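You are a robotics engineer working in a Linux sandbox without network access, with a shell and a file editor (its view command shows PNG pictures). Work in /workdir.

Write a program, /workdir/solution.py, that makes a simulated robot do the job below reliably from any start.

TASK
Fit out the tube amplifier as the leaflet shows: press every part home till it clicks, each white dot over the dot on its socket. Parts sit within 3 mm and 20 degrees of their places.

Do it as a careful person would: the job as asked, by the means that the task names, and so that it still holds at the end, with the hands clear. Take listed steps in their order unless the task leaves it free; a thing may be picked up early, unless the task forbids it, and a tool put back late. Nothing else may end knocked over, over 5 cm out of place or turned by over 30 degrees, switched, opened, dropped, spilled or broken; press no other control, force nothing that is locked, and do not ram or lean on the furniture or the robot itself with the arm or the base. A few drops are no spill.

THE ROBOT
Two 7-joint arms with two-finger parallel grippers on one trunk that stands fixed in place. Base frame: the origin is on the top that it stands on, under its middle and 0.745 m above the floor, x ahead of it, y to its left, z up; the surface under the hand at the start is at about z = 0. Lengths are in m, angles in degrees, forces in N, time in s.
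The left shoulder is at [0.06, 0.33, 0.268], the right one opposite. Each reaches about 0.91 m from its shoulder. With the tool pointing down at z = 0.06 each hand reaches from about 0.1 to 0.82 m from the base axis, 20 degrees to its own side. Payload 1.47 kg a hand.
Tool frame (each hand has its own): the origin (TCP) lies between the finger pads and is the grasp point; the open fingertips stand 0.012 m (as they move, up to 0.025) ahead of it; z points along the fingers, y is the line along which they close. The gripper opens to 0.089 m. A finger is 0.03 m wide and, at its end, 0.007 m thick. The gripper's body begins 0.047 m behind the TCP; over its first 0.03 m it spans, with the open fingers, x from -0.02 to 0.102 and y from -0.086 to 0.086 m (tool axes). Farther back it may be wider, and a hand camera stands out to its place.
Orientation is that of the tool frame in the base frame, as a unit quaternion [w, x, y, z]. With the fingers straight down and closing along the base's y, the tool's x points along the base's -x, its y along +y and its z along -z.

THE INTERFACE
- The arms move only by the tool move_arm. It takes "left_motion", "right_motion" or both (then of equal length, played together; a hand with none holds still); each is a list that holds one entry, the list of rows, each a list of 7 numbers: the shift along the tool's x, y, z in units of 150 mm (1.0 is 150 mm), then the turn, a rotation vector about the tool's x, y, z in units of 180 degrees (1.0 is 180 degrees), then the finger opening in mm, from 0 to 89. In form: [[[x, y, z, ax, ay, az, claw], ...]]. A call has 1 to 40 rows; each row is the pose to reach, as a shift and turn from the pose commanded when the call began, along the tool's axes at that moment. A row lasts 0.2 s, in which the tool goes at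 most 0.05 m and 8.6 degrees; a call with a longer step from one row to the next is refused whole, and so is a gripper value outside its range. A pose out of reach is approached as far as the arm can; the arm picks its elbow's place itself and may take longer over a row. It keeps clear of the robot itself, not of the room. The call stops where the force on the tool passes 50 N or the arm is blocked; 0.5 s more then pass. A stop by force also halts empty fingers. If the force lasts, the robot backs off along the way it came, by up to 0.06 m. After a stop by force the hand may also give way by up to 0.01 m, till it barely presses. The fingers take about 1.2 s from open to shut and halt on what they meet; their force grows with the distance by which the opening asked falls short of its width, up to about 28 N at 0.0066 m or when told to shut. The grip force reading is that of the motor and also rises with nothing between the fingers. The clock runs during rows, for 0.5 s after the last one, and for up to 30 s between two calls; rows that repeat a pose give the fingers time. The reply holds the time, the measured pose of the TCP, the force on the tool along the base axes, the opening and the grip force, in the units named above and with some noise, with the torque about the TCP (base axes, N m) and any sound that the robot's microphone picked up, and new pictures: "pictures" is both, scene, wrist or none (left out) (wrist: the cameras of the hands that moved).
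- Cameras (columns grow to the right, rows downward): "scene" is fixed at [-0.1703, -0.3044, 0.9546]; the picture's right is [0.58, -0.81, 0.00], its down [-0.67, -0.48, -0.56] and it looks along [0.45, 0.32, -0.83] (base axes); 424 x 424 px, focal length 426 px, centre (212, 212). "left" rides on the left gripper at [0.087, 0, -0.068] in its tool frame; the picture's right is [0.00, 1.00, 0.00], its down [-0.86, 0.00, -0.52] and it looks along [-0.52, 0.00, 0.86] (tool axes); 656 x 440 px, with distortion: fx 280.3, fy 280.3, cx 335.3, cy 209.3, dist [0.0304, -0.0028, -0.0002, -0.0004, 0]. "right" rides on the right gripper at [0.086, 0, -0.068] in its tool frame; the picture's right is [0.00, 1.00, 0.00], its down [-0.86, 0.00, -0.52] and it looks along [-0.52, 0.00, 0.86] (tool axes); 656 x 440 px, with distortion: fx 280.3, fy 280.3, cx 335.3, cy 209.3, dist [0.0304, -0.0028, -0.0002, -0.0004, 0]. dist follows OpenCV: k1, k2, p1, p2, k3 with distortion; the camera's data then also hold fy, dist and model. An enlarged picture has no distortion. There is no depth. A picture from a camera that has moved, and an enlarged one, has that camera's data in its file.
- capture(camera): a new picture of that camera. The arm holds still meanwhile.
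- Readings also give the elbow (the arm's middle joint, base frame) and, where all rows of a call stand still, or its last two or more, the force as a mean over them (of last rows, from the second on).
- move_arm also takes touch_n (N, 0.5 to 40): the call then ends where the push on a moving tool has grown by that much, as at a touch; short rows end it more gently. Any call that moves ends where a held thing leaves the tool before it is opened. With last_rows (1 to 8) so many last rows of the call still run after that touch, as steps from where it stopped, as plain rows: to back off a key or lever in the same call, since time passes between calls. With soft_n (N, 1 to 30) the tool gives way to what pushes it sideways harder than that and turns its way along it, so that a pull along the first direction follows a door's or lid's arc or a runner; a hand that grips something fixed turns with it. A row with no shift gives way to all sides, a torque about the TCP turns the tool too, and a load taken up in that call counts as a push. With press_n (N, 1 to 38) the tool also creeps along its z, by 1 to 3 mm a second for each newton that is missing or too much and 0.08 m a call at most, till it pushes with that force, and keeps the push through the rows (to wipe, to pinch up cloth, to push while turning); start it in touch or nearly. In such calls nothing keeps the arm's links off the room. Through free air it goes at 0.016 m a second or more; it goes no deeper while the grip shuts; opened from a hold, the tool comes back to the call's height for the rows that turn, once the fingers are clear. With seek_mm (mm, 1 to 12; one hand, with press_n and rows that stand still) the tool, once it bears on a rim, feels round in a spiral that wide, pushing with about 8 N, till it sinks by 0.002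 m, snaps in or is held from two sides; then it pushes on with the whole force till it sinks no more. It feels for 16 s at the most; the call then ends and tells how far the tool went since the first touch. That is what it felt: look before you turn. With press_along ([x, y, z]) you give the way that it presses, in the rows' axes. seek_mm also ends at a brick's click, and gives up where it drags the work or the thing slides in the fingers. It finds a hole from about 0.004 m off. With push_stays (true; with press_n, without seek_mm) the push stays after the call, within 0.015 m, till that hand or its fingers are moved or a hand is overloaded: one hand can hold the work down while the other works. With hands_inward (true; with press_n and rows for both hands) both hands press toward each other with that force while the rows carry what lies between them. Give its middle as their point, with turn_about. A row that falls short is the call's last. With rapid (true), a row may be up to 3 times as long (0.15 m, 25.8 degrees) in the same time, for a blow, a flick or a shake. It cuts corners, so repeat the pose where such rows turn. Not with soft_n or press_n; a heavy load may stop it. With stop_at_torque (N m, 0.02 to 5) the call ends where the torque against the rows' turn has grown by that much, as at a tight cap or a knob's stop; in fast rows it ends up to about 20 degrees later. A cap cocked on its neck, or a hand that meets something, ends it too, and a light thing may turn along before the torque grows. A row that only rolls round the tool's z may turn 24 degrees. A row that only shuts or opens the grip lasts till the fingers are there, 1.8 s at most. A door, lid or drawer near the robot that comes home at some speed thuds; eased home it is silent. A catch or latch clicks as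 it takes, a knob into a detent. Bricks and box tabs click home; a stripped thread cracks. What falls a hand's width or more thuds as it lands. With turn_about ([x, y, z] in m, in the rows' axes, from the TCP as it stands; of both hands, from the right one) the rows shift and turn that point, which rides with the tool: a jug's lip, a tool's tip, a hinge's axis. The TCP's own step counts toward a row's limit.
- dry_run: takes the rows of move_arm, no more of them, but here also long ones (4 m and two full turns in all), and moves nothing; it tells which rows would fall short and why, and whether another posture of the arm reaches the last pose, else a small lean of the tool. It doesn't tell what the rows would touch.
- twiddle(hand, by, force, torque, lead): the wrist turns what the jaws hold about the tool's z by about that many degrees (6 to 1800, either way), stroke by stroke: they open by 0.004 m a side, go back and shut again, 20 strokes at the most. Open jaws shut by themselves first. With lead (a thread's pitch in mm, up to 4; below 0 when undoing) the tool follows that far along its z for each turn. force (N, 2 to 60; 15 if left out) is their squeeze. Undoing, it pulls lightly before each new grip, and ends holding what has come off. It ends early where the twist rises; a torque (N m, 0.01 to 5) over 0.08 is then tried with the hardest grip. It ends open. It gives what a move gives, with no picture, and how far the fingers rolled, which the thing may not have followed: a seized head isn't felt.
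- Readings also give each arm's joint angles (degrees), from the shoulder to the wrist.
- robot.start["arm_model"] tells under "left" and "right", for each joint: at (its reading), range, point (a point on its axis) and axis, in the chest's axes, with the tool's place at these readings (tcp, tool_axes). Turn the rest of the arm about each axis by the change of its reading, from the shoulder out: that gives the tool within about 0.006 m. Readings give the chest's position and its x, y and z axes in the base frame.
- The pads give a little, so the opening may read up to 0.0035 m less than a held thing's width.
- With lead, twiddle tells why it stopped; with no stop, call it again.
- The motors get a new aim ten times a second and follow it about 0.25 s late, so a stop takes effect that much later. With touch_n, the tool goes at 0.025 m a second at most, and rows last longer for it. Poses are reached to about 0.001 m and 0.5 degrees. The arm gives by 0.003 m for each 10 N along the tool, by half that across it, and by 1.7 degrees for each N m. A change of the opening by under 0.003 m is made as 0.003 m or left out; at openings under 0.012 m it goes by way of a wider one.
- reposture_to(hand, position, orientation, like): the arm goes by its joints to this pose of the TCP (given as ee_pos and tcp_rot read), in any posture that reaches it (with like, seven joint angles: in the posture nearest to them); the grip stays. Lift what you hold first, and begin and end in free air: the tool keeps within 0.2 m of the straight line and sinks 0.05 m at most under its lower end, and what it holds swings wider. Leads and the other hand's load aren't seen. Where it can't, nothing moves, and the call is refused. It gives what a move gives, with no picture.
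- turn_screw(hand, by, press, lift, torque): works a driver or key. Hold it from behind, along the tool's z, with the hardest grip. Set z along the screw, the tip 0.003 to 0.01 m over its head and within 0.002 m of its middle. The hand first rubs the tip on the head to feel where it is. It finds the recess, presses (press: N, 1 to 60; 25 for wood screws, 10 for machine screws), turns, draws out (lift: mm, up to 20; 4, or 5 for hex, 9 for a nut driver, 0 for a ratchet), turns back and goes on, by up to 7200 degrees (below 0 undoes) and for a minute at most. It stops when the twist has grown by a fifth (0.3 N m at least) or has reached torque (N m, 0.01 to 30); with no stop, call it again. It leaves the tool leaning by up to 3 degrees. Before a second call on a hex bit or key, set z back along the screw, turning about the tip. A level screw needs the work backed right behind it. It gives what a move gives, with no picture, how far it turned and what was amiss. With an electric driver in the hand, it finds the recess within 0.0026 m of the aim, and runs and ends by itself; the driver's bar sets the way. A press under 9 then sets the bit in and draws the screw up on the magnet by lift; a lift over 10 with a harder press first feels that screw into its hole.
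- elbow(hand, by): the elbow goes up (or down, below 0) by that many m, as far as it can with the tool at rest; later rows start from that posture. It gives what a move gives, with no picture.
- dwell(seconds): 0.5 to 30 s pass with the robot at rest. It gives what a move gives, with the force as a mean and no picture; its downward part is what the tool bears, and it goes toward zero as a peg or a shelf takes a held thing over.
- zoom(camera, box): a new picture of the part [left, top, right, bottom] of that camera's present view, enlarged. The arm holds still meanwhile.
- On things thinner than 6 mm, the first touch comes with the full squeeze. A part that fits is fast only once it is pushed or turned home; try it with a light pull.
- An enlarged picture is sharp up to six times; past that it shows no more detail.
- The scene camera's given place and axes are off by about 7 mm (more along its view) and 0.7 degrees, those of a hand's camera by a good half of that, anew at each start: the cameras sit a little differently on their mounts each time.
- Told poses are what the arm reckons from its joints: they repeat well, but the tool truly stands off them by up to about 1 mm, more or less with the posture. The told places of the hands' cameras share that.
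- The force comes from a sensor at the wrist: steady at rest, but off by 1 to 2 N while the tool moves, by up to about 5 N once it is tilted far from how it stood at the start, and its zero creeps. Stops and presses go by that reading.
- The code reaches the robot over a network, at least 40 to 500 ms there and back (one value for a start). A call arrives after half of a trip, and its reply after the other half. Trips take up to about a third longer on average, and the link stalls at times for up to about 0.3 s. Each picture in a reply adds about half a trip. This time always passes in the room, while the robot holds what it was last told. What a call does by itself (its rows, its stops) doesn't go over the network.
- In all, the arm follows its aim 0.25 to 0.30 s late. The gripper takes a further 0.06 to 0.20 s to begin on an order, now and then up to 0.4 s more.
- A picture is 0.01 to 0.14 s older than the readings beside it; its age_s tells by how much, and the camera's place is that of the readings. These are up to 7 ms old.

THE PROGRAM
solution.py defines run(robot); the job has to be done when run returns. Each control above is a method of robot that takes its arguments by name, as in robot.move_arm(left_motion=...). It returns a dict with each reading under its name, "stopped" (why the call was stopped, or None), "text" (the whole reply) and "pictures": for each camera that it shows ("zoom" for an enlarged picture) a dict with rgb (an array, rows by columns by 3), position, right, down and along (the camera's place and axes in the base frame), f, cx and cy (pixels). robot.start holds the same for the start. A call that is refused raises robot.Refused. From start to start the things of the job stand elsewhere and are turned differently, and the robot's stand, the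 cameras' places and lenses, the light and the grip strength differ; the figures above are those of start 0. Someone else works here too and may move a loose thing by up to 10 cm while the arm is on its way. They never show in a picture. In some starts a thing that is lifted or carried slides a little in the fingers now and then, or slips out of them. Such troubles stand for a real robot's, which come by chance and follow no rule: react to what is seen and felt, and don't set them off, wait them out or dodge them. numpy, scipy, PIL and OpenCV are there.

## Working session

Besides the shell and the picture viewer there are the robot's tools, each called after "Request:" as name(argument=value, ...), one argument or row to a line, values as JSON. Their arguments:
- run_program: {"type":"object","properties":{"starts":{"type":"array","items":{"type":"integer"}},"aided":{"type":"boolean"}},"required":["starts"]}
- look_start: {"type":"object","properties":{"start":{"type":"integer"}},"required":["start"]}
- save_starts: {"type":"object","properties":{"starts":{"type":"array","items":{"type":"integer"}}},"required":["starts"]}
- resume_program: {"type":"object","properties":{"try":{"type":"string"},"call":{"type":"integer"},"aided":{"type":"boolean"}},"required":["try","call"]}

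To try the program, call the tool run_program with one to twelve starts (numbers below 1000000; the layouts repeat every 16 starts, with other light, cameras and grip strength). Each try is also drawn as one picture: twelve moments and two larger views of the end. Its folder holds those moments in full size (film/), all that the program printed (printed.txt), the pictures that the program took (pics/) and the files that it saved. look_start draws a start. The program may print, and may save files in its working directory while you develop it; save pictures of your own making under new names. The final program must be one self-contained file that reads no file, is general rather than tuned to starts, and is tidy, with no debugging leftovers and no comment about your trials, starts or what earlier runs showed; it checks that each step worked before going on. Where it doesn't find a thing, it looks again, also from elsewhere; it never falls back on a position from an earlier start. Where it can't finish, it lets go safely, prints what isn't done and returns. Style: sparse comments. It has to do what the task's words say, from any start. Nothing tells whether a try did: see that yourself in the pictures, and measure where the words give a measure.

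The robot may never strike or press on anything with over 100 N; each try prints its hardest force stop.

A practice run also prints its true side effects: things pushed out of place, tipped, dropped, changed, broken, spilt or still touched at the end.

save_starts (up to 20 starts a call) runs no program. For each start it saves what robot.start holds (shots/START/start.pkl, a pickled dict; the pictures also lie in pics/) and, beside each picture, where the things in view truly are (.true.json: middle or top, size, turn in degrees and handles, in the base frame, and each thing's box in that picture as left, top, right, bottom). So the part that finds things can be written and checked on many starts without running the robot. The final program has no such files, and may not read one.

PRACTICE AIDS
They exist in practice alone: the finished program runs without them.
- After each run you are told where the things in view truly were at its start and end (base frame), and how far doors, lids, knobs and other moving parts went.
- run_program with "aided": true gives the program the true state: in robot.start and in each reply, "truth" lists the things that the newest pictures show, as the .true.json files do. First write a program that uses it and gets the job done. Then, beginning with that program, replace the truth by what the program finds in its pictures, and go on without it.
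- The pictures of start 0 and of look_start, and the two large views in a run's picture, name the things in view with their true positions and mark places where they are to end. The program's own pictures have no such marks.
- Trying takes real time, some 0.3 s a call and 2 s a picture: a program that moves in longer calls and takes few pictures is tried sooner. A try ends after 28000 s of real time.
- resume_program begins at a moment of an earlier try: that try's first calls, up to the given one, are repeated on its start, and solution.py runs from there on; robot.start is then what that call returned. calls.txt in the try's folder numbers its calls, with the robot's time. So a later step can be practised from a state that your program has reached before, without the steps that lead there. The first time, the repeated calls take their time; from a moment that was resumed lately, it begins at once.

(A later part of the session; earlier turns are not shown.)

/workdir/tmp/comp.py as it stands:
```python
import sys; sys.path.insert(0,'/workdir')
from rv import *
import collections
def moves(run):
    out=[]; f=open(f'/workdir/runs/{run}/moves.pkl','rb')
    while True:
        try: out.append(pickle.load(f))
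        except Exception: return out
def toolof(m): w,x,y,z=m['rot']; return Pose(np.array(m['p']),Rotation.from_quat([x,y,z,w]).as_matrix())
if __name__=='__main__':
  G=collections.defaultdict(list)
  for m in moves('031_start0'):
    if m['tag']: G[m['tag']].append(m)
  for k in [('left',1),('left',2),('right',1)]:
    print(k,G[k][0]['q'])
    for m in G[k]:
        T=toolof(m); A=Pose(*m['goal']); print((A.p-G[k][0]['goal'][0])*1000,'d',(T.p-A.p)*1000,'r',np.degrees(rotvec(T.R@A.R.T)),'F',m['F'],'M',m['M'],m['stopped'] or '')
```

```bash
cd /workdir; sed -n 1,330p src/g_job.py
```

```text
# ---------------------------------------------------------------- the job

class Job:
    def __init__(self, robot):
        self.robot, self.ear = robot, Ear()
        self.hands = [Hand(robot, name, self.ear) for name in ("left", "right")]
        self.bench = Bench(self.hands)
        self.random = np.random.default_rng(0)
        self.misses, self.snags, self.sweeps = [], 0, 0
        self.stale, self.wary = True, False

    def other(self, hand):
        return self.hands[hand.side > 0]

    def obstacles(self, hand, without=None):
        other = self.other(hand)
        carried = [Thing(other.held.shapes, other.tool @ other.held.pose)] if other.held else []
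        return [t for t in self.bench.things() if t is not without] + [gripper_at(other.tool, other.width)] + carried

    # ---- getting about

    def travel(self, hand, goal, opening=None):
        """Up, across and down to the goal, by the lowest way that is clear."""
        chain, clutter = hand.chain, Clutter(self.obstacles(hand))
        points, final = body(max(hand.width, opening or 0), hand.held), chain.solve(goal)
        hand.balked.append(goal)
        detours = None, (0.32, 0, 0.5), (0.42, 0, 0.5), (0.3, 0.4, 1), (0.3, 0.4, 0)
        for detour, height in itertools.product(detours, (0.18, 0.23, 0.29)):
            up, over = (pose.shifted(Z * max(0, height - pose.apply(points)[:, 2].min())) for pose in (hand.aim, goal))
            postures = [chain.follow(q, [pose]) for q, pose in ((hand.q, up), (final, over))]
            if chain.strain(postures[1]) == np.inf or postures[0] is None:
                continue
            stops = [over]
            if detour:
                x, homeward, share = detour
                halfway = postures[0] + share * (postures[1] - postures[0])
                y = (1 - homeward) * (up.p + over.p)[1] / 2 + homeward * hand.base[1]
                stops.insert(0, Pose(np.array([x, y, max(up.p[2], over.p[2])]), chain.forward(halfway)[0].R))
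                postures.insert(1, chain.converge(halfway, stops[0]))
                if chain.strain(postures[1]) == np.inf:
                    continue
            way = [chain.forward(q)[0] for a, b in zip(postures, postures[1:]) for q in np.linspace(a, b, 20)]
            room = clutter.clearance(points, [up, over], 0.03)
            if (clutter.clearance(points, way, 0.03) < room - 0.3 * abs(room) - 0.001
                    or clutter.clearance(body(opening or hand.width, hand.held), between(over, goal, 0.015)) < 0):
                continue
            if up.gap(hand.aim)[0] > 0.003:
                hand.go(up)
            if all(hand.swing_to(stop, posture) for stop, posture in zip(stops, postures[1:])):
                if opening not in (None, hand.asked):
                    hand.jaws(opening)
                if over.gap(goal)[0] > 0:
                    hand.go(goal)
                hand.balked.pop()
                return
        raise Setback(f"the {hand.name} hand has no clear way to its goal")

    def park(self, hand, work=None):
        """Put the hand aside. Its shoulder bulges to one side, which is turned away from work close to it."""
        way, out = 40, 0.37
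        if work is not None and np.linalg.norm((work - hand.base)[:2]) < 0.24:
            toward = heading(work - hand.base) * hand.side
            way, out = min(toward + 38, 40) if toward > -50 else toward + 182, 0.43
        spot = hand.base + out * level(way * hand.side) + Z * 0.34
        if np.linalg.norm(hand.tool.p - spot) > 0.02:
            if np.linalg.norm((self.other(hand).tool.p - hand.base)[:2]) < 0.26 and hand.tool.p[2] > 0.3:
                self.park(self.other(hand))
            yaws = way * hand.side + np.arange(-135, 136, 45)
            self.travel(hand, min((Pose(spot, pointing_down(yaw)) for yaw in yaws), key=hand.effort))

    def back_off(self):
        for hand in self.hands:
            if hand.tool.p[2] < 0.17:
                hand.feel(hand.aim.advanced(-0.03), 15, 0.005)

    # ---- looking

    def sweep(self):
        """Pictures of the whole table, from other places each time."""
        views, height = [], (0.35, 0.31, 0.39)[self.sweeps % 3]
        scatter = 0.035 if self.sweeps else 0.0
        self.sweeps += 1
        for hand in sorted(self.hands, key=lambda hand: hand.tool.p[1] * hand.side):
            self.park(self.other(hand))
            for x, y, side in ((0.30, 0.64, 60), (0.50, 0.58, 20), (0.50, 0.36, 0), (0.44, 0.14, 0), (0.36, -0.04, -45),
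                               (0.25, 0.0, -90), (0.25, 0.18, -80), (0.28, 0.38, -30), (0.22, 0.54, 60)):
                eye = np.array([x, y * hand.side, height]) + self.random.uniform(-scatter, scatter, 3) * [1, 1, 0]
                with contextlib.suppress(Setback):
                    self.travel(hand, hand.camera_at(eye, eye - Z, side * hand.side), None if hand.held else OPEN)
                    views.append(hand.capture())
        return views

    def survey(self):
        """Find everything on the table, and true up the cameras on it. Looks a second time if a part is missing."""
        bench, views = self.bench, []
        for _ in range(2):
            views += self.sweep()
            bench.fixtures = find_fixtures(views)
            self.true_up(bench.fixtures, views, (16, 10, 6, 4))
            bench.loose = bench.parts_in(views)
            self.true_up(bench.fixtures + bench.loose, views, (5, 3, 3))
            for part in bench.loose:
                bench.rest(part)
            present = [part.kind for part in bench.loose + [hand.held for hand in self.hands if hand.held]]
            wanted = [seat.kind for seat in bench.seats if not seat.filled]
            if all(present.count(kind) >= wanted.count(kind) for kind in KINDS):
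                break
        self.stale, self.wary = False, False

    def true_up(self, things, views, reaches):
        trims = fit(things, views, reaches, slack=(0.006, 0.012))
        for hand in self.hands:
            hand.trim = hand.trim @ trims.get(hand.name, Pose())

    def look(self, hand, part, bearing=None):
        """A picture of the part from the handiest side that is free; given a bearing, from well aside of that."""
        clutter, target, options = Clutter(self.obstacles(hand, part)), part.middle, []
        for way, side, aside in itertools.product(range(0, 360, 30), (0, 45, -45, 90, -90), (0.09, 0.14)):
            eye = target * [1, 1, 0] + aside * level(way) + Z * max(0.255, target[2] + 0.21)
            cost = abs(side) / 150 + abs(abs(part.pose.axis @ level(way)) - 0.7) / 2 + 10 * (aside - 0.09)
            apart = 100 if bearing is None else abs(wrap(way - bearing))
            if apart > 50:
                options.append((cost + abs(apart - 100) / 40, (way, eye, hand.camera_at(eye, target, way + side))))

        def surcharge(option):
            _, eye, pose = option
            sights = np.linspace([target, *part.ends], eye, 30)[2:15]
            hidden = np.mean(clutter.distances(sights.reshape(-1, 3), 0.005).reshape(-1, 3).min(0) < 0.002)
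            cost = 2 * hidden + tightness(clutter.clearance(body(OPEN), [pose], 0.04) - 0.015, 0.025)
            return cost + hand.effort(pose, pose.shifted(Z * 0.04)) if cost < np.inf else cost

        choice = cheapest(options, surcharge)[1]
        if not choice:
            raise Setback(f"the {hand.name} hand cannot look at the {part.kind.name}")
        self.travel(hand, choice[2], OPEN)
        return hand.capture(), choice[0]

    def recheck(self, fixtures, views):
        """Follow small shifts of the fixtures. A big one calls for a survey, unless there has just been one."""
        for thing in fixtures:
            seen = replace(thing)
            fit([seen], views, (9, 5, 3, 3))
            if seen.support > 0.5:
                thing.pose = seen.pose
            elif seen.support < 0.35 and seen.seen > 150 and self.wary:
                raise Moved("the chassis or a board is not where it was")

    # ---- taking up and laying down

    def seat_stretch(self, hand, seat):
        return hand.stretch(self.bench.home(seat).apply(Z * seat.kind.reach))

    def serving(self, hand, kind):
        return min([self.seat_stretch(hand, seat) for seat in self.bench.vacant(kind)], default=0)

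    def choose_grip(self, hand, part, limit=20):
        """The best grip for that hand and its cost, given which hand would then press the part home."""
        serving = {CROWN: self.serving(hand, part.kind), WAIST: self.serving(self.other(hand), part.kind)}
        serving[SHIFT], efforts = min(serving.values()), {}

        def reach(grip):
            tool = part.pose @ grip.tool
            key = tuple(np.round(np.r_[tool.p / 0.02, 7 * tool.R.ravel()]))
            if key not in efforts:
                efforts[key] = hand.effort(tool.advanced(-0.06), tool, tool.shifted(Z * 0.2))
            return efforts[key] + serving[grip.use] + 3 * tool.kinship([miss for _, miss in self.misses], 0.008, 12)

        return best_grip(part, [thing for thing in self.bench.things() if thing is not part], reach, limit)

    def fetch(self, kind):
        """Take up the handiest loose part of that kind, with the hand that suits both the part and its seat."""
        bench, best, choice, self.snags = self.bench, 25, None, 0
        pairs = [(hand, part) for hand in self.hands for part in bench.loose if part.kind is kind]
        for hand, part in sorted(pairs, key=lambda pair: pair[0].stretch(pair[1].middle)):
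            cost = sum((1 + (who is hand) / 2) * (np.linalg.norm(tool.p - part.middle) < 0.07) for who, tool in self.misses)
            cost -= 3 * bench.on_chassis(part)
            cost += min(self.choose_grip(hand, part, best - cost)[0], 14 + hand.stretch(part.middle))
            if cost < best:
                best, choice = cost, (hand, part)
        if not choice:
            raise Moved(f"no loose {kind.name} is in sight")
        hand, part = choice
        self.misses.append((hand, Pose(part.middle)))
        self.park(self.other(hand), part.middle)
        first, bearing = self.look(hand, part)
        views = [first, self.look(hand, part, bearing)[0]]
        self.recheck(bench.fixtures[:3], views)
        bench.update(views, part.middle)
        there = [p for p in bench.loose if p.kind is kind and np.linalg.norm(p.middle - part.middle) < 0.04]
        if not there:
            raise Setback(f"the {kind.name} is not where it was")
        self.take(hand, min(there, key=lambda p: np.linalg.norm(p.middle - part.middle)), views)
        self.misses = [miss for miss in self.misses if np.linalg.norm(miss[1].p - part.middle) > 0.07]

    def take(self, hand, part, views):
        cost, grip = self.choose_grip(hand, part)
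        if cost > 9 and part.tilt > 60 and self.coax(hand, part):
            return
        if not grip:
            raise Setback(f"there is no room to grip the {part.kind.name}")
        self.misses.append((hand, part.pose @ grip.tool))
        self.travel(hand, (part.pose @ grip.tool).advanced(-0.055), grip.opening)
        last, seen = hand.capture(), replace(part)
        fit([seen], [last], (8, 4))
        if seen.support < 0.5 or np.linalg.norm(last.project(seen.middle) - last.project(part.middle)) > 7:
            raise Setback(f"the {part.kind.name} has moved")
        seen = replace(part)
        fit([seen], views + [last], (4, 3))
        part.pose = seen.pose if grip.use != CROWN and part.kind.waists else part.pose.shifted(seen.middle - part.middle)
        self.bench.rest(part)
        goal = part.pose @ grip.tool
        if not hand.feel(goal.advanced(-0.008), 5, 0.005) and hand.feel(goal, 4):
            hand.move(hand.aim.advanced(-0.001))
        if hand.tool.gap(goal)[0] > 0.0045:
            raise Setback(f"the fingers met something beside the {part.kind.name}")
        self.shut(hand, grip, part)
        self.bench.loose.remove(part)
        hand.feel(hand.aim.shifted(Z * 0.022), 15, 0.005)

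    def coax(self, hand, part):
        """Roll a part that lies hemmed in toward more room, with the shut fingertips on top; tells whether it tried."""
        clutter, points = Clutter(self.obstacles(hand, part)), part.pose.apply(part.kind.surface)
        upper, across = points[points[:, 2] > part.middle[2]], unit(cross(Z, part.pose.axis))
        room = {side: clutter.distances(upper + 0.009 * side * across, 0.015).min() for side in (-1, 0, 1)}
        side = max(room, key=room.get)
        if room[side] < room[0] + 0.003:
            return False
        way, top = side * across, np.r_[part.middle[:2], points[:, 2].max() + fingertip(0)]

        def surcharge(start):
            poses = start, start.shifted(0.018 * way)
            return tightness(clutter.clearance(body(0), poses)) + hand.effort(start.shifted(Z * 0.06), *poses)

        starts = [Pose(top + 0.005 * way, pointing_down(heading(way) + yaw)) for yaw in (0, 180)]
        start = cheapest([(0, start) for start in starts], surcharge)[1]
        if start:
            self.travel(hand, start.shifted(Z * 0.03), 0)
            if hand.feel(start.shifted(Z * 0.008), 4, 0.005) or hand.feel(start.shifted(-Z * 0.004), 3, 0.0015):
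                hand.feel(hand.aim.shifted(0.018 * way - Z * 0.0015), 10)
                part.pose = part.pose.shifted(0.009 * way)
            hand.move(hand.aim.shifted(Z * 0.03), stride=0.015)
        return bool(start)

    def shut(self, hand, grip, part):
        """Shut the fingers on a part; they centre it between them."""
        hand.jaws(0)
        if abs(hand.width + 0.0005 - grip.width) > 0.0045:
            hand.jaws(grip.opening)
            raise Setback(f"the fingers did not close on the {part.kind.name} as they should")
        held = hand.tool.inverse() @ part.pose
        if abs(held.axis[1]) < 0.5:
            held = Pose(held.p * [1, 0, 1], rodrigues(swing(held.axis, held.axis * [1, 0, 1])) @ held.R)
        hand.held, hand.grip = replace(part, pose=held), replace(grip, width=hand.width)
        hand.sure, self.wary = not part.kind.waists, True

    def set_down(self, hand):
        """Put what the hand holds on a free spot: level if it is long, else as upright as the fingers allow."""
        held, points, floor = hand.held, body(hand.width, hand.held), self.bench.floors()
        wanted = 90 if held.kind.waists and angle(held.pose.axis, -Z) > 40 else 0
        lean = min((turn(Y, a) for a in range(-40, 41)),
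                   key=lambda R: abs(angle(DOWN @ R @ held.pose.axis, Z) - wanted) + 0.1 * angle(R[2], Z))
        square = np.array(list(itertools.product(np.linspace(-1, 1, 9), np.linspace(-1, 1, 7), [0])))
        self.park(self.other(hand))
        clutter, options = Clutter(self.obstacles(hand)), []
        ahead = {taker: self.serving(self.other(taker) if wanted else taker, held.kind) for taker in self.hands}
        spots = [np.array([x, y, 0]) for x in np.arange(0.2, 0.54, 0.02) for y in np.arange(-0.56, 0.62, 0.02)]
        spots = [(np.linalg.norm(spot - hand.aim.p) + 2 * abs(spot[0] - 0.33)
                  + min(ahead[taker] + 12 * max(0, abs(np.linalg.norm(spot - taker.base) - 0.38) - 0.13) for taker in ahead),
                  spot) for spot in spots if floor(spot[None]) is not None]
        for yaw, margin in itertools.product(range(0, 360, 30), (0.02, 0.006)):
            R = pointing_down(yaw) @ lean
            offset = np.r_[(R @ held.middle)[:2], (points @ R[2]).min()]
            half = [held.kind.length / 2 if wanted else held.kind.radius + margin, held.kind.radius + margin, 0]
            patch = (square * half) @ turn(Z, heading(R @ held.pose.axis)).T
            cost = hand.aim.gap(Pose(hand.aim.p, R))[1] / 600 + 0.012 / margin
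            options += [(cost + more, (spot, R, offset, patch)) for more, spot in spots]

        def goal_for(spot, R, offset, patch):
            height = floor(spot + patch)
            return None if height is None else Pose(spot + Z * height - offset, R)

        def surcharge(option):
            goal = goal_for(*option)
            if not goal or clutter.clearance(body(hand.width + 0.016), [goal.shifted(Z * 0.008)]) < 0.005:
                return np.inf
            return hand.effort(goal, goal.shifted(Z * 0.2))

        choice = cheapest(options, surcharge)[1]
        if not choice:
            raise Setback(f"there is no free spot for the {held.kind.name}")
        goal = goal_for(*choice)
        self.travel(hand, goal.shifted(Z * 0.025))
        if not hand.feel(goal.shifted(Z * 0.008), 4, 0.005):
            hand.feel(goal.shifted(-Z * 0.003), 2.5, 0.0015)
        self.bench.loose.append(Thing(held.shapes, hand.tool @ held.pose))
        hand.let_go(0.016, Z * 0.05)

    # ---- between the hands

    def meeting_places(self, hand):
        """Part poses in the air, top toward the other hand and +x toward this one, with their costs."""
        for x, y, turned, tilt in itertools.product((0.32, 0.38), (0.06, 0.0), (0, 20, -20), (45, 35, 55)):
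            toward = level(90 * hand.side + turned)
            cos, sin = level(tilt)[:2]
            yield (abs(turned) / 80 + abs(tilt - 45) / 50 + 2 * (x - 0.32) + 2 * (0.06 - y),
                   Pose(np.array([x, y * hand.side, 0.235]), frame(cos * Z - sin * toward, toward)))

    def pass_over(self, giver):
        """The other hand takes the part: by the crown if it is held by the waist, else by the waist."""
        taker, held, options = self.other(giver), giver.held, []
        giving, clutter = held.pose.inverse(), Clutter(self.bench.things())
        use, lower = (CROWN, giver) if giver.grip.use == WAIST else (WAIST, taker)
        for cost, grip in grips_beside(held.kind, use, giving, giver.width):
            if use == CROWN and held.keyed:
                cost += min(5, self.best_seat(taker, replace(held, pose=grip.tool.inverse()), grip.width)[0])
            bearing = heading(-(giving if use == CROWN else grip.tool).axis)
            options += [(cost + more, (grip, place, place.rolled(-bearing))) for more, place in self.meeting_places(lower)]

        def surcharge(option):
            grip, _, pose = option
            poses = pose @ giving, (pose @ grip.tool).advanced(-0.07), pose @ grip.tool
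            return (tightness(clutter.clearance(body(0.05), poses, 0.03) - 0.015, 0.015)
                    + giver.effort(poses[0]) + taker.effort(*poses[1:]))

        choice = cheapest(options, surcharge)[1]
        if not choice:
            return self.set_down(giver)
        grip, place, pose = choice
```

```bash
cd /workdir; sed -n 331,620p src/g_job.py; cat exp/harness.py exp/x.py
```

```text
        goal = pose @ grip.tool
        self.park(taker)
        self.travel(giver, pose @ giving)
        self.travel(taker, goal.advanced(-0.07), grip.opening)
        self.confirm(giver, [hand.capture().within(giver.tool) for hand in self.hands])
        try:
            if not taker.move(goal.advanced(-0.04)) or taker.feel(goal, 6, 0.005):
                raise Setback(f"the {taker.name} hand touched the {held.kind.name} too soon")
            self.shut(taker, grip, replace(held, pose=pose))
        except Setback:
            taker.move(goal.advanced(-0.07))
            raise
        giver.let_go(0.02, 0.07 * (place.R[:, 0] if use == CROWN else place.axis))
        if use == CROWN:
            self.inspect(taker, place)

    def confirm(self, hand, views):
        """Check that a part still sits in the fingers as it was taken."""
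        seen = refind(hand.held, views)
        settle(seen, views)
        if seen.support > 0.5 and np.linalg.norm(seen.ends - hand.held.ends, axis=1).max() > 0.005:
            hand.held = seen
            raise Setback(f"the {seen.kind.name} sits askew in the fingers")

    def inspect(self, hand, place=None):
        """Roll the part before the other camera, to learn just how it sits in the fingers and where its dot is."""
        viewer, held = self.other(hand), hand.held
        watching = Pose(np.array([0.085, 0, 0.022]), frame(-X, -Z))
        if place is None:
            plain = Pose(Z * (held.kind.reach + 0.02), DOWN)
            options = [(cost, (place, place.rolled(roll) @ plain))
                       for cost, place in self.meeting_places(viewer) for roll in range(0, 360, 90)]
            choice = cheapest(options, lambda option: hand.effort(option[1]) + viewer.effort(option[0] @ watching))[1]
            if not choice:
                raise Setback(f"the {held.kind.name} cannot be shown to the other hand")
            place = choice[0]
            self.park(viewer)
            self.travel(hand, choice[1])
        self.travel(viewer, place @ watching, OPEN)
        wrist, views = np.degrees(hand.q[6]), []
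        rolls = np.linspace(-145, 145, 6) if held.kind.dot else np.clip(wrist, -70, 70) + np.array([-80, 0, 80])
        for roll in rolls[::1 if wrist < 0 else -1] + self.random.uniform(-15, 15):
            hand.roll_to(roll)
            views.append(viewer.capture().within(hand.tool))
        self.measure(hand, views)

    def measure(self, hand, views):
        held = refind(hand.held, views)
        if held.support < 0.5:
            raise Setback(f"the {held.kind.name} does not show clearly in the fingers")
        hand.held = held
        if held.kind.dot:
            bearing, clarity = find_dot(held, views)
            if clarity < 15:
                raise Setback(f"the dot of the {held.kind.name} does not show")
            held.pose, held.keyed = held.pose.rolled(bearing), True
        hand.sure = True

    # ---- pressing home

    def best_seat(self, hand, held, width):
        """The cost, seat and turn at which the hand can best press home a part that it holds like that."""
        bench, clutter = self.bench, Clutter(self.bench.things())
        if angle(held.pose.axis, -Z) > 12:
            return np.inf, None

        def surcharge(option):
            goal = bench.home(option[0]).rolled(option[1]) @ held.pose.inverse()
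            way = [goal.shifted(Z * up) for up in (0.001, 0.012, 0.026, 0.044, 0.07)]
            cost = tightness(clutter.clearance(body(width + 0.008), way), 0.006)
            return cost + hand.effort(goal, way[-1], goal.shifted(-Z * 0.015)) if cost < np.inf else cost

        yaws = {yaw: abs(yaw) / 8 for yaw in (0, 4, -4, 8, -8)} if held.kind.dot else dict.fromkeys(range(0, 360, 10), 0)
        seats = {seat: seat.tries + 2 - self.seat_stretch(self.other(hand), seat) / 4 for seat in bench.vacant(held.kind)
                 if all(part.distance(bench.home(seat).apply(Z * 0.02)) > held.kind.radius for part in bench.loose)}
        return cheapest([(seats[seat] + yaws[yaw], (seat, yaw)) for seat in seats for yaw in yaws], surcharge)

    def insert(self, hand):
        kind, bench, ear = hand.held.kind, self.bench, self.ear
        choice = self.best_seat(hand, hand.held, hand.width)[1]
        if not choice:
            if self.wary and any(map(bench.on_chassis, bench.loose)):
                raise Moved("something seems to lie on the chassis")
            self.snags += 2
            return self.pass_over(hand) if kind.waists and self.serving(hand, kind) < 6 else self.set_down(hand)
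        (seat, yaw), clicks = choice, ear.clicks
        from_home = Pose().rolled(yaw) @ hand.held.pose.inverse()
        self.park(self.other(hand), bench.home(seat).p)
        self.take_aim(hand, bench.home(seat) @ from_home)
        goal = bench.home(seat) @ from_home
        self.travel(hand, goal.shifted(Z * (kind.hover - kind.home)))
        seat.tries, hand.sure = seat.tries + 1, False
        self.push(hand, seat, goal)
        clicked = ear.clicks > clicks and (hand.tool @ hand.held.pose).p[2] < kind.home + 0.005
        if not clicked and kind is not SHIELD and not self.caught(hand):
            raise Setback(f"the {kind.name} is not in its socket")
        seat.hand, seat.grip = hand, replace(hand.grip, tool=bench.home(seat).inverse() @ hand.tool)
        seat.filled, seat.pressed, seat.clicked = True, clicked, clicked
        hand.let_go(0.008, Z * (kind.length - kind.reach + 0.025))

    def take_aim(self, hand, goal):
        """Find the chassis anew from over the goal, with the camera on opposite sides so that its error cancels."""
        high, views = goal.shifted(Z * (0.18 - goal.apply(body(hand.width, hand.held))[:, 2].min())), []
        about = cheapest([(9 - abs(roll) / 20, high.rolled(roll)) for roll in (180, 150, -150, 120, -120)], hand.effort)[1]
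        if about:
            with contextlib.suppress(Setback):
                self.travel(hand, about)
                views.append(hand.capture())
        self.travel(hand, high)
        views.append(hand.capture())
        self.recheck([self.bench.chassis], views)

    def push(self, hand, seat, goal):
        """Feel about for the mouth of the socket, and press the part in."""
        kind, ear, clicks = seat.kind, self.ear, self.ear.clicks
        lattice = [kind.play * 3 ** 0.5 * (i * level(0) + j * level(60)) for i in range(-3, 4) for j in range(-3, 4)]
        offsets = sorted((goal.R @ way * [1, 1, 0] for way in lattice if np.linalg.norm(way) < 0.003), key=np.linalg.norm)
        clear, deep = goal.shifted(Z * (kind.rim - kind.home + 0.003)), (kind.home + kind.rim) / 2
        free = hand.force
        if hand.feel(clear, 5, 0.004):
            hand.move(hand.aim.shifted(Z * 0.006))
            raise Setback(f"the {kind.name} meets something over its socket")
        while offsets:
            offset, entered, touched = offsets.pop(0), False, 0.0
            hand.move(clear.shifted(offset))
            aside = (hand.force - free) * [1, 1, 0]
            if np.linalg.norm(aside) > 1.2:
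                offsets = [other for other in offsets if (other - offset) @ unit(aside) > 0.0003]
                continue
            for push in hand.bear(goal.shifted(offset - Z * 0.004)):
                foot = kind.home + (hand.tool.p - goal.p)[2]
                touched = touched or foot * (push > 2.5)
                entered |= ear.clicks > clicks or foot < max(deep, touched - 0.0015 * (1 + (kind.probe < 5)))
                if push > (3 if ear.clicks > clicks else kind.firm if entered else kind.probe + seat.tries - 1):
                    break
            if ear.pops and ear.clicks == clicks:
                hand.move(Pose(np.r_[goal.p[:2] + offset[:2] * entered, hand.tool.p[2]], goal.R))
                hand.move(hand.aim)
                if ear.pops:
                    hand.feel(goal.shifted(offset * entered + Z * (kind.hover - kind.home)), 8, 0.004)
                    raise Setback(f"a part has come loose at the {kind.name}")
            if entered:
                return hand.ease()
            deep = max(deep, foot - 0.0035)
            clear = clear.shifted(Z * max(0, hand.tool.p[2] + 0.002 - clear.p[2]))
            hand.move(clear.shifted(offset))
        raise Setback(f"the {kind.name} does not go into its socket")

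    @staticmethod
    def caught(hand):
        """Whether the socket holds the part from both sides."""
        here = hand.aim
        for way in (1, -1):
            met = hand.feel(here.shifted(way * 0.006 * here.R[:, 1]), 3, 0.001)
            hand.move(here)
            if not met:
                return False
        return True

    def thumb(self, seat):
        """Press on the top of a part that stands in its socket, with the shut fingertips, till something is heard."""
        hand, kind, ear, home = seat.hand, seat.kind, self.ear, self.bench.home(seat)
        top = Pose(home.apply(Z * (kind.length + fingertip(0))), frame(-Z, home.R @ seat.grip.tool.R[:, 0]))
        self.park(self.other(hand), home.p)
        self.travel(hand, top.shifted(Z * 0.022), 0)
        hand.feel(top.shifted(Z * 0.007), 4, 0.004)
        before = ear.clicks, len(ear.pops)
        for push in hand.bear(top.shifted(-Z * 0.005)):
            over, heard = hand.tool.p[2] - top.p[2], before != (ear.clicks, len(ear.pops))
            if push > (3 if heard else 2 * kind.probe if over > 0.7 * (kind.rim - kind.home) else 45):
                break
        hand.ease()
        hand.move(top.shifted(Z * 0.022), stride=0.015)
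        if over < -0.005 and not heard:
            seat.filled = False
            raise Moved(f"the {kind.name} no longer stands in its socket")

    def holds(self, seat):
        """Take hold again of a part in its socket and pull lightly. One that comes out stays in the hand."""
        hand, kind, home = seat.hand, seat.kind, self.bench.home(seat)
        self.travel(hand, (home @ seat.grip.tool).shifted(Z * (kind.length - kind.reach + 0.02)), seat.grip.width + 0.008)
        hand.feel(home @ seat.grip.tool, 5, 0.004)
        self.shut(hand, seat.grip, Thing([kind], home))
        seat.filled = hand.feel(hand.aim.shifted(Z * 0.008), 4, 0.001)
        if seat.filled:
            hand.let_go(0.008, Z * (kind.length - kind.reach + 0.025))
        return seat.filled

    def press(self, seat):
        """Press home a part that has not clicked yet. One that still does not is taken out, to be put in afresh."""
        clicks = self.ear.clicks
        self.thumb(seat)
        if self.ear.clicks == clicks and seat.tries < 4 and not self.holds(seat):
            raise Setback(f"the {seat.kind.name} did not click")
        seat.pressed, seat.clicked = True, self.ear.clicks > clicks or seat.tries < 4

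    def mend(self):
        """Press again on the parts around the place where one popped loose, till it clicks."""
        bench, pops, count = self.bench, self.ear.pops, len(self.ear.pops)
        uppermost = {seat.at: seat for seat in bench.seats if seat.filled}.values()
        for seat in sorted(uppermost, key=lambda seat: np.linalg.norm((bench.home(seat).p - pops[-1])[:2]))[:3]:
            if not seat.pressed and not self.holds(seat):
                return
            self.thumb(seat)
            if len(pops) < count:
                return
        pops.pop()

    # ---- the whole

    def step(self, kind):
        hand = next((hand for hand in self.hands if hand.held), None)
        if self.stale:
            self.survey()
        elif not hand:
            # Putting on a shield can loosen the tube in it, so no shield is pressed home before all are on.
            if self.ear.pops:
                self.mend()
            elif self.bench.unpressed() and not (kind is SHIELD and self.bench.vacant(kind)):
                self.press(self.bench.unpressed()[0])
            else:
                self.fetch(kind)
        elif hand.grip.use == SHIFT or hand.held.kind is not kind or self.snags > 5 or self.ear.pops:
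            self.set_down(hand)
        elif hand.grip.use == WAIST:
            self.pass_over(hand)
        elif hand.sure:
            self.insert(hand)
        elif kind.waists:
            self.inspect(hand)
        else:
            self.set_down(hand)

    def persist(self, step, finished):
        """Repeat a step till the work is finished, backing off after each setback; tells whether it was."""
        patience, troubled = 45, False
        while not finished() and patience > 0:
            patience -= 6 if self.stale else 1
            try:
                if troubled:
                    self.back_off()
                troubled = False
                step()
            except (Setback, self.robot.Refused) as setback:
                print(f"Setback: {setback}")
                self.snags += 1
                self.stale |= isinstance(setback, Moved)
                troubled = True
        return finished()

    def fit_all(self, kind):
        def work_left():
            return 2 * len(self.bench.vacant(kind)) + len(self.bench.unpressed()) + len(self.ear.pops)

        while left := work_left():
            for hand in self.hands:
                hand.balked.clear()
            if not self.persist(lambda: self.step(kind), lambda: work_left() < left):
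                return

    def clear_hands(self):
        self.stale = False
        for hand in self.hands:
            self.persist(lambda: self.set_down(hand), lambda: not hand.held)
        for hand in sorted(self.hands, key=lambda hand: hand.tool.p[2]):
            with contextlib.suppress(Setback):
                self.park(hand)


def run(robot):
    job = Job(robot)
    for kind in KINDS:
        job.fit_all(kind)
    job.clear_hands()
    undone = [seat.kind.name for seat in job.bench.seats if not (seat.filled and seat.clicked)]
    print("Not pressed home: " + ", ".join(undone) if undone else "Every part is pressed home.")
import pickle, time, os, traceback
np.set_printoptions(precision=1,suppress=True,linewidth=170)
START=int(os.getcwd().split('start')[-1].split('_')[0]) if 'start' in os.getcwd() else 0
NAMES=['rectifier','power','capacitor','radio','shield','knob','jewel']
def labels(k):
    out=[]
    for l in pickle.load(open(f'/workdir/tmp/lab{k}.pkl','rb')):
        kind=KINDS[l['kind']]; ax=np.sin(np.radians(l['tilt']))*level(l['az'])+np.cos(np.radians(l['tilt']))*Z
        out.append(Thing([kind],along(np.array(l['c'])-ax*kind.length/2,ax)))
    return out
class Spy:
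    def __init__(s,robot): s.r=robot; s.start=robot.start; s.Refused=robot.Refused; s.n=0; s.truth=robot.start.get('truth',[]); s.t=0; s.job=None
    def __getattr__(s,name):
        def call(**k):
            try: r=getattr(s.r,name)(**k)
            except s.Refused as e: log('   REFUSED',name,str(e)[:200],k.get('position'),np.round(k.get('like',0)),[np.degrees(h.q).round() for h in s.job.hands]); raise
            if name=='reposture_to':
                q=np.array(r[k['hand']+'_joint angles']); h=s.job.hands[k['hand']=='right']
                print(s.n,k['hand'],'dq',np.abs(q-np.degrees(h.q)).max().round(),'t',round(r['time_s']-s.t,1),'dev',np.abs(q-k['like']).max().round(),'q',q.round(),'elbow z',r[k['hand']+'_elbow'][2],'err',(np.array(r[k['hand']+'_ee_pos'])-k['position'])*1000,file=MOVES,flush=True)
            if s.t>CAP: raise TimeUp()
            s.n+=1; s.last=r['text']; s.t=r.get('time_s',s.t); s.truth=r.get('truth',s.truth)
            h=re.search('heard:.*',r['text'])
            if h: log('   ',h.group(0))
            if r.get('stopped') and 'as much as was asked' not in r['stopped']: log('   STOPPED',r['stopped'][:200])
            return r
        return call
class TimeUp(Exception): pass
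EXTRA=dict; CAP=2600; ONLY=None; SPY=None; MOVES=open('moves.txt','w'); LOG=open('log.txt','w'); PICS=open('views.pkl','wb')
def log(*a): print(f'[{SPY.n} {SPY.t:.0f}s]',*a,file=LOG,flush=True)
def true_of(kind,point):
    c=[t for t in SPY.truth if NAMES[kind.label-8] in t['name']]
    return min(c,key=lambda t:np.linalg.norm(point-t['centre'])) if c else None
def versus(tag,kind,pose):
    m=pose.apply(Z*kind.length/2); t=true_of(kind,m)
    if t: log('   ',tag,'true-est',(t['centre']-m)*1000,'tilt',t['tilt'],round(angle(pose.axis,Z)),'yaw',t['yaw'],round(wrap(heading(pose.R[:,0])+90)))
    return t
def tup(P): return (P.p.copy(),P.R.copy())
_view=Hand.capture
def view(self):
    v=_view(self); J=SPY.job; import inspect as I
    stack=[f.function for f in I.stack(0)]
    v.rec=dict(jpg=cv2.imencode('.jpg',v.rgb,[1,96,cv2.IMWRITE_JPEG_SAMPLING_FACTOR,cv2.IMWRITE_JPEG_SAMPLING_FACTOR_444])[1],hand=v.hand,f=v.f,centre=v.centre,size=v.size,opening=self.width,
        told=tup(v.told),tool=tup(v.tool),pose=tup(v.pose),stack=stack,n=SPY.n,truth=SPY.truth,hands=[(tup(h.tool),h.width,h.held and (h.held.kind.label,tup(h.held.pose))) for h in J.hands],
        fixtures=[([CHASSIS,TUBE_BOARD,SMALL_BOARD,LEAFLET].index(t.shapes),tup(t.pose)) for t in J.bench.fixtures],loose=[(t.kind.label,tup(t.pose)) for t in J.bench.loose],done=[s.filled for s in J.bench.seats],**EXTRA())
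    pickle.dump(v.rec,PICS); PICS.flush(); return v
Hand.capture=view
def show(x): return x.name if isinstance(x,(Hand,Kind)) else (x.kind.name,x.at) if isinstance(x,Seat) else (x.middle*1000).round() if isinstance(x,Thing) and x.kind else ''
def around(name,before=None,after=None,cls=Job):
    f=getattr(cls,name)
    def g(self,*a,**k):
        if before: before(self,*a)
        try: r=f(self,*a,**k)
        except Setback:
            if after: after(self,'FAIL',*a)
            raise
        if after: after(self,r,*a)
        return r
    setattr(cls,name,g)
for n in ('survey','fetch','take','set_down','pass_over','insert','thumb','holds','mend','coax'): around(n,lambda J,*a,n=n:log(n,*map(show,a)))
def _surveyed(J,r):
    B=J.bench; log('    found',[sum(p.kind is k for p in B.loose) for k in KINDS],'fix',[([CHASSIS,TUBE_BOARD,SMALL_BOARD,LEAFLET].index(t.shapes),round(t.support,2)) for t in B.fixtures],'trim',[(h.trim.p*1000).round(1).tolist() for h in J.hands])
around('survey',None,_surveyed)
def _shut0(J,hand,grip,part): log('    grip',hand.name,grip.use,f'cost {grip.cost:.1f} lean {angle(hand.tool.axis,-Z):.0f} w {grip.width*1000:.1f} open {grip.opening*1000:.0f} F',hand.force); versus('before',part.kind,part.pose)
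around('shut',_shut0,lambda J,r,hand,*a:log(f'    width {hand.width*1000:.1f} force',hand.force))
_refind=refind
def refind(held,views):
    r=_refind(held,views); log('    refind',(r.ends-held.ends).ravel()*1000,round(r.support,2),r.matched); return r
_dot=find_dot
def find_dot(part,views):
    r=_dot(part,views); log('    dot',round(r[0]),round(r[1])); return r
def _measured(J,r,hand,views):
    if hand.held: log('    held foot',hand.held.pose.p*1000,'tilt',np.degrees(hand.held.pose.axis[:2]),round(hand.held.support,2)); versus('held',hand.held.kind,hand.tool@hand.held.pose)
around('measure',None,_measured)
def _re0(J,fx,views):
    out=[]
    for t in fx: s=replace(t); fit([s],views,(9,5,3,3)); out.append((round(s.support,2),int(s.seen),round(1000*s.pose.gap(t.pose)[0],1)))
    if any(a<.6 and b>50 or c>1.5 for a,b,c in out): log('    recheck',out)
around('recheck',_re0)
def _push0(J,hand,seat,goal):
    J._goal=goal
    if SPY.truth: hand.capture()
    log('    seat',hand.name,seat.at,'try',seat.tries,'tool x',round(heading(goal.R[:,0])),'chassis',round(heading(J.bench.chassis.pose.R[:,0])),'lean',round(angle(goal.axis,-Z),1)); versus('hover',seat.kind,hand.tool@hand.held.pose); J._home=seat.kind.home; J._c=J.ear.clicks
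def _push1(J,r,hand,seat,goal):
    d=(hand.tool.p-goal.p)*1000; log('    pushed',seat.kind.name,r,'clicks',J.ear.clicks-J._c,'F',hand.force,'off base',d[:2],'tool',(goal.R.T@d)[:2],'z %.1f'%d[2]); versus('home',seat.kind,J.bench.home(seat))
around('push',_push0,_push1)
_caught=Job.caught
def caught(hand): r=_caught(hand); log('    caught',r); return r
Job.caught=staticmethod(caught)
def _go(h,r,goal,*a):
    if r=='FAIL': log('    short',h.name,(h.tool.p*1000).round(),'goal',(goal.p*1000).round(),'turn',round(h.tool.gap(goal)[1]),'q',[np.degrees(k.q).round() for k in SPY.job.hands],'F',h.force)
around('go',None,_go,Hand)
def _tr(J,r,h,goal,*a):
    if r=='FAIL': log('    travel',h.name,(h.tool.p*1000).round(),'goal',(goal.p*1000).round(),goal.axis,'q',np.degrees(h.q).round())
around('travel',None,_tr)
around('thumb',lambda J,seat:setattr(J,'_home',seat.kind.home),lambda J,r,seat:versus('home',seat.kind,J.bench.home(seat)))
_bear=Hand.bear
def bear(self,goal):
    out=[]; F0=self.force; low=.004 if self.held else .005
    try:
        for p in _bear(self,goal):
            e=(self.tool.p-goal.p)*1000; f=self.force-F0
            out.append(f'{e[2]+1000*(SPY.job._home-low):.1f}:{p:.0f}'+(f'/{np.hypot(*f[:2]):.0f}' if np.hypot(*f[:2])>2 else '')+(f'~{np.hypot(*e[:2]):.1f}' if np.hypot(*e[:2])>1 else '')); yield p
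    finally: log('    bear',' '.join(out))
Hand.bear=bear
import builtins
def print(*a,**k):
    if 'file' in k: return builtins.print(*a,**k)
    log('**',*a)
_run=run
def run(robot):
    global SPY
    SPY=Spy(robot); J=SPY.job=Job(SPY)
    try:
        for kind in (ONLY or KINDS): J.fit_all(kind)
        J.clear_hands()
    except Exception: log(traceback.format_exc()[-1500:])
    import resource
    builtins.print('cpu',round(time.process_time()),'t',round(SPY.t),'MB',resource.getrusage(0).ru_maxrss//1000,'clicked',''.join('x' if s.clicked and s.filled else 'o' if s.filled else '.' for s in J.bench.seats))
RECS=open('moves.pkl','wb'); _arrive=Hand.arrive
def arrive(self,reply,goal):
    pickle.dump(dict(n=SPY.n,t=SPY.t,hand=self.name,goal=tup(goal),p=reply[self.name+'_ee_pos'],rot=reply[self.name+'_tcp_rot'],q=reply[self.name+'_joint angles'],F=reply[self.name+'_contact_force'],M=reply[self.name+'_moment'],w=reply[self.name+'_grip_width'],stopped=reply['stopped'],
        held=self.held and (self.held.kind.label,tup(self.held.pose)),heard=re.findall('heard:.*',reply['text']),tag=getattr(SPY,'tag',None) if 'tag' in SPY.__dict__ else None),RECS); RECS.flush()
    return _arrive(self,reply,goal)
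Hand.arrive=arrive
CAP=2700
```

```bash
cd /workdir; cat tmp/met.py; cat tmp/met2.py; cat rv.py; cat exp/res.py; grep -n "fingers met" -B3 runs/034_start139/log.txt | cut -c1-200 | head -40
```

```text
import sys; sys.path.insert(0,'/workdir'); sys.path.insert(0,'/workdir/tmp')
from rv import *
from comp import moves,toolof
import glob
ims=[]
for d in sorted(glob.glob('/workdir/runs/'+sys.argv[1])):
    run=d.split('/')[-1]; L=[(int(l[1:].split()[0]),l.split('the ')[-1].strip()) for l in open(d+'/log.txt') if 'fingers met' in l]
    if not L: continue
    M=moves(run); R=list(recs(run))
    for n,name in L:
        r=[r for r in R if r['n']<n][-1]; ms=[m for m in M if r['n']<m['n']<=n]; m=ms[0] if ms[0]['stopped'] else ms[1]; T=toolof(m); G=Pose(*m['goal']); 
        if m is ms[0]: G=G.advanced(.008)
        tips=T.apply([[x,s*(m['w']/2+y),fingertip(m['w'])] for x in(-.015,.015) for s in(-1,1) for y in (0,.007)])
        fx=fixtures(r); dist=[round(1000*f.distance(tips).min(),1) for f in fx]
        print(run[-3:],n,name,m['hand'][0],'short %.1f'%(1000*np.linalg.norm(T.p-G.p)),'lean',round(angle(T.axis,-Z)),'w',round(m['w']*1000),'tipz %.1f'%(1000*tips[:,2].min()),'fix',np.array(dist),'F',m['F'],len(ms))
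        if (run[-3:],n) in [tuple((a.split(':')[0],int(a.split(':')[1]))) for a in sys.argv[2:]]:
            v=mk(r,False); im=draw(v,fx+loose(r))
            for u in v.project(tips): cv2.circle(im,(int(u[0]),int(u[1])),2,(0,0,255),-1)
            ims.append(crop(im,v.project(tips.mean(0)),300,240))
if ims: grid(ims,3,'/workdir/tmp/o.png',1.6)
import sys; sys.path.insert(0,'/workdir'); sys.path.insert(0,'/workdir/tmp')
from rv import *
from comp import moves,toolof
for run,ns in (('034_start135',(586,600,836,870,927,960,1009)),('034_start139',(674,690,723)),('034_start143',(1169,1185)),('034_start140',(252,)),('034_start130',(1019,)),('034_start137',(1082,))):
    M=moves(run)
    for n in ns:
        for m in [m for m in M if n-4<m['n']<=n][-3:]:
            T=toolof(m); print(run[-3:],m['n'],round(m['t'],1),T.p*1000,'short',(Pose(*m['goal']).p-T.p)*1000,'F',m['F'],'M',m['M'],(m['stopped'] or '')[:70], np.round(m['q']) if m['stopped'] else '')
        print()
"""offline helpers for views.pkl of harness runs"""
from lib import *
import lib, vw, pickle, sys
from mont import mont
np.set_printoptions(precision=1,suppress=True,linewidth=170)
NAMES=['rectifier','power','capacitor','radio','shield','knob','jewel']
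FIX=[CHASSIS,TUBE_BOARD,SMALL_BOARD,LEAFLET]
def why(r): return next(f for f in r['stack'] if f not in('view','travel','g','follow','capture','<listcomp>','_stands'))
def mk(r,net=True):
    v=View.__new__(View); v.rgb=vw.rgb(r); v.f,v.centre,v.size,v.hand=r['f'],r['centre'],r['size'],r['hand']; v.told=Pose(*r['told']); v.pose=Pose(*r['pose']); v.tool=Pose(*r['tool']); v.r=r
    return study(v) if net else v
def recs(run): return vw.views('/workdir/runs/'+run)
PAL=np.array([[0,0,0],[90,140,200],[40,80,140],[110,110,110],[60,60,60],[230,230,230],[0,160,0],[200,0,200],[0,100,255],[0,0,255],[255,100,0],[255,255,0],[150,255,150],[0,255,255],[255,150,255]],np.uint8)
def labs(v): return cv2.resize(PAL[v.odds[...,:-1].argmax(-1)],tuple(v.size.tolist()),interpolation=cv2.INTER_NEAREST)
def draw(v,things,label=False,col=(0,255,0)):
    im=labs(v) if label else np.ascontiguousarray(v.rgb[...,::-1])
    for t in things:
        for s in t.shapes:
            if s.label==ROOM or v.pose.local(t.pose.apply(s.corners))[:,2].min()<.02: continue
            try: pts=outline(s.meshes,t.pose,v,2)[0]
            except Exception: continue
            for u in np.clip(v.project(t.pose.apply(pts)),0,v.size-1): im[int(round(u[1])),int(round(u[0]))]=col
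    return im
def crop(im,u,w,h):
    x,y=int(np.clip(u[0]-w/2,0,im.shape[1]-w)),int(np.clip(u[1]-h/2,0,im.shape[0]-h)); return im[y:y+h,x:x+w]
def grid(ims,cols,out,scale=1):
    h,w=ims[0].shape[:2]; ims=ims+[np.zeros_like(ims[0])]*(-len(ims)%cols)
    g=np.vstack([np.hstack(ims[i:i+cols]) for i in range(0,len(ims),cols)]); cv2.imwrite(out,cv2.resize(g,None,fx=scale,fy=scale,interpolation=cv2.INTER_CUBIC))
def heldof(r):
    for name,(tool,w,h) in zip(('left','right'),r['hands']):
        if h: return name,Pose(*tool),Thing([KINDS[h[0]-8]],Pose(*h[1]))
def fixtures(r): return [Thing(FIX[k],Pose(*P)) for k,P in r['fixtures']]
def loose(r): return [Thing([KINDS[l-8]],Pose(*P)) for l,P in r['loose']]
def truth(r,kind,point):
    c=[t for t in r['truth'] if NAMES[kind.label-8] in t['name']]
    return min(c,key=lambda t:np.linalg.norm(point-t['centre'])) if c else None
def jobof(r,start=0):
    class Rb: Refused=KeyboardInterrupt
    rb=Rb(); rb.start=pickle.load(open(f'/workdir/shots/{start%16}/start.pkl','rb')); J=Job(rb); B=J.bench; B.fixtures=fixtures(r); B.loose=loose(r)
    for s,d in zip(B.seats,r['done']): s.filled=d
    for h,(tool,w,held) in zip(J.hands,r['hands']):
        h.tool=h.aim=Pose(*tool); h.width=w; q=h.chain.solve(h.tool); h.q=h.q if q is None else q
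        if held: h.held=Thing([KINDS[held[0]-8]],Pose(*held[1]))
    return J
def resumed(robot,run,call,cls=None):
    """a Job in the state that the run had at its last picture up to that call"""
    global SPY
    import sys; sys.path.insert(0,'/workdir'); import vw
    n=int(run.split('start')[-1]); s=pickle.load(open(f'/workdir/shots/{n}/start.pkl','rb')); now=robot.start
    SPY=Spy(robot); SPY.start=s; J=SPY.job=(cls or Job)(SPY); V=[v for v in vw.views('/workdir/runs/'+run) if v['n']<=call]; r=V[-1]
    for h,(tool,w,held) in zip(J.hands,r['hands']):
        if 'left_ee_pos' in now: h.read(now)
        else: h.read(SPY.dwell(seconds=.5))
        h.aim=h.tool; h.asked=0 if held else h.width; v=[v for v in V if v['hand']==h.name][-1]; h.trim=Pose(*v['told']).inverse()@Pose(*v['pose'])
        if held: h.held=Thing([KINDS[held[0]-8]],Pose(*held[1])); h.grip=Grip(0,CROWN,Pose(),h.width,h.width+.016)
    J.bench.fixtures=[Thing([CHASSIS,TUBE_BOARD,SMALL_BOARD,LEAFLET][k],Pose(*P)) for k,P in r['fixtures']]; J.bench.loose=[Thing([KINDS[l-8]],Pose(*P)) for l,P in r['loose']]
    for s,d in zip(J.bench.seats,r['done']): s.done=d
    return J
def zoomed(hand,point,size,name):
    v=hand.capture(); u=v.project(point); box=[int(u[0]-size*1.5),int(u[1]-size),int(u[0]+size*1.5),int(u[1]+size)]
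    r=SPY.zoom(camera=hand.name,box=box); p=r['pictures']['zoom']; cv2.imwrite(name+'.png',p['rgb'][...,::-1]); pickle.dump(p,open(name+'.pkl','wb'))
214-[661 957s] fetch small tube
215-[669 969s]     recheck [(np.float64(0.83), 319, np.float64(1.7)), (np.float64(0.97), 549, np.float64(0.9)), (np.float64(0.79), 18, np.float64(4.1))]
216-[669 969s] take right [ 329. -281.   23.] 
217:[674 977s] ** Setback: the fingers met something beside the small tube
218-[675 979s] fetch small tube
219-[684 995s]     recheck [(np.float64(0.9), 142, np.float64(2.1)), (np.float64(0.98), 395, np.float64(2.5)), (np.float64(0.0), 0, np.float64(0.0))]
220-[684 995s] take left [ 326. -280.   21.] 
221:[690 1006s] ** Setback: the fingers met something beside the small tube
222-[691 1008s] fetch small tube
223-[700 1022s]     recheck [(np.float64(0.82), 336, np.float64(2.2)), (np.float64(0.96), 551, np.float64(2.4)), (np.float64(0.53), 14, np.float64(1.2))]
224-[700 1022s] take right [ 329. -281.   23.] 
225:[707 1034s] ** Setback: the fingers met something beside the small tube
226-[708 1036s] fetch small tube
227-[717 1055s]     recheck [(np.float64(0.9), 142, np.float64(2.6)), (np.float64(0.99), 397, np.float64(2.4)), (np.float64(0.0), 0, np.float64(0.0))]
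228-[717 1055s] take left [ 326. -280.   20.] 
229:[723 1067s] ** Setback: the fingers met something beside the small tube
```

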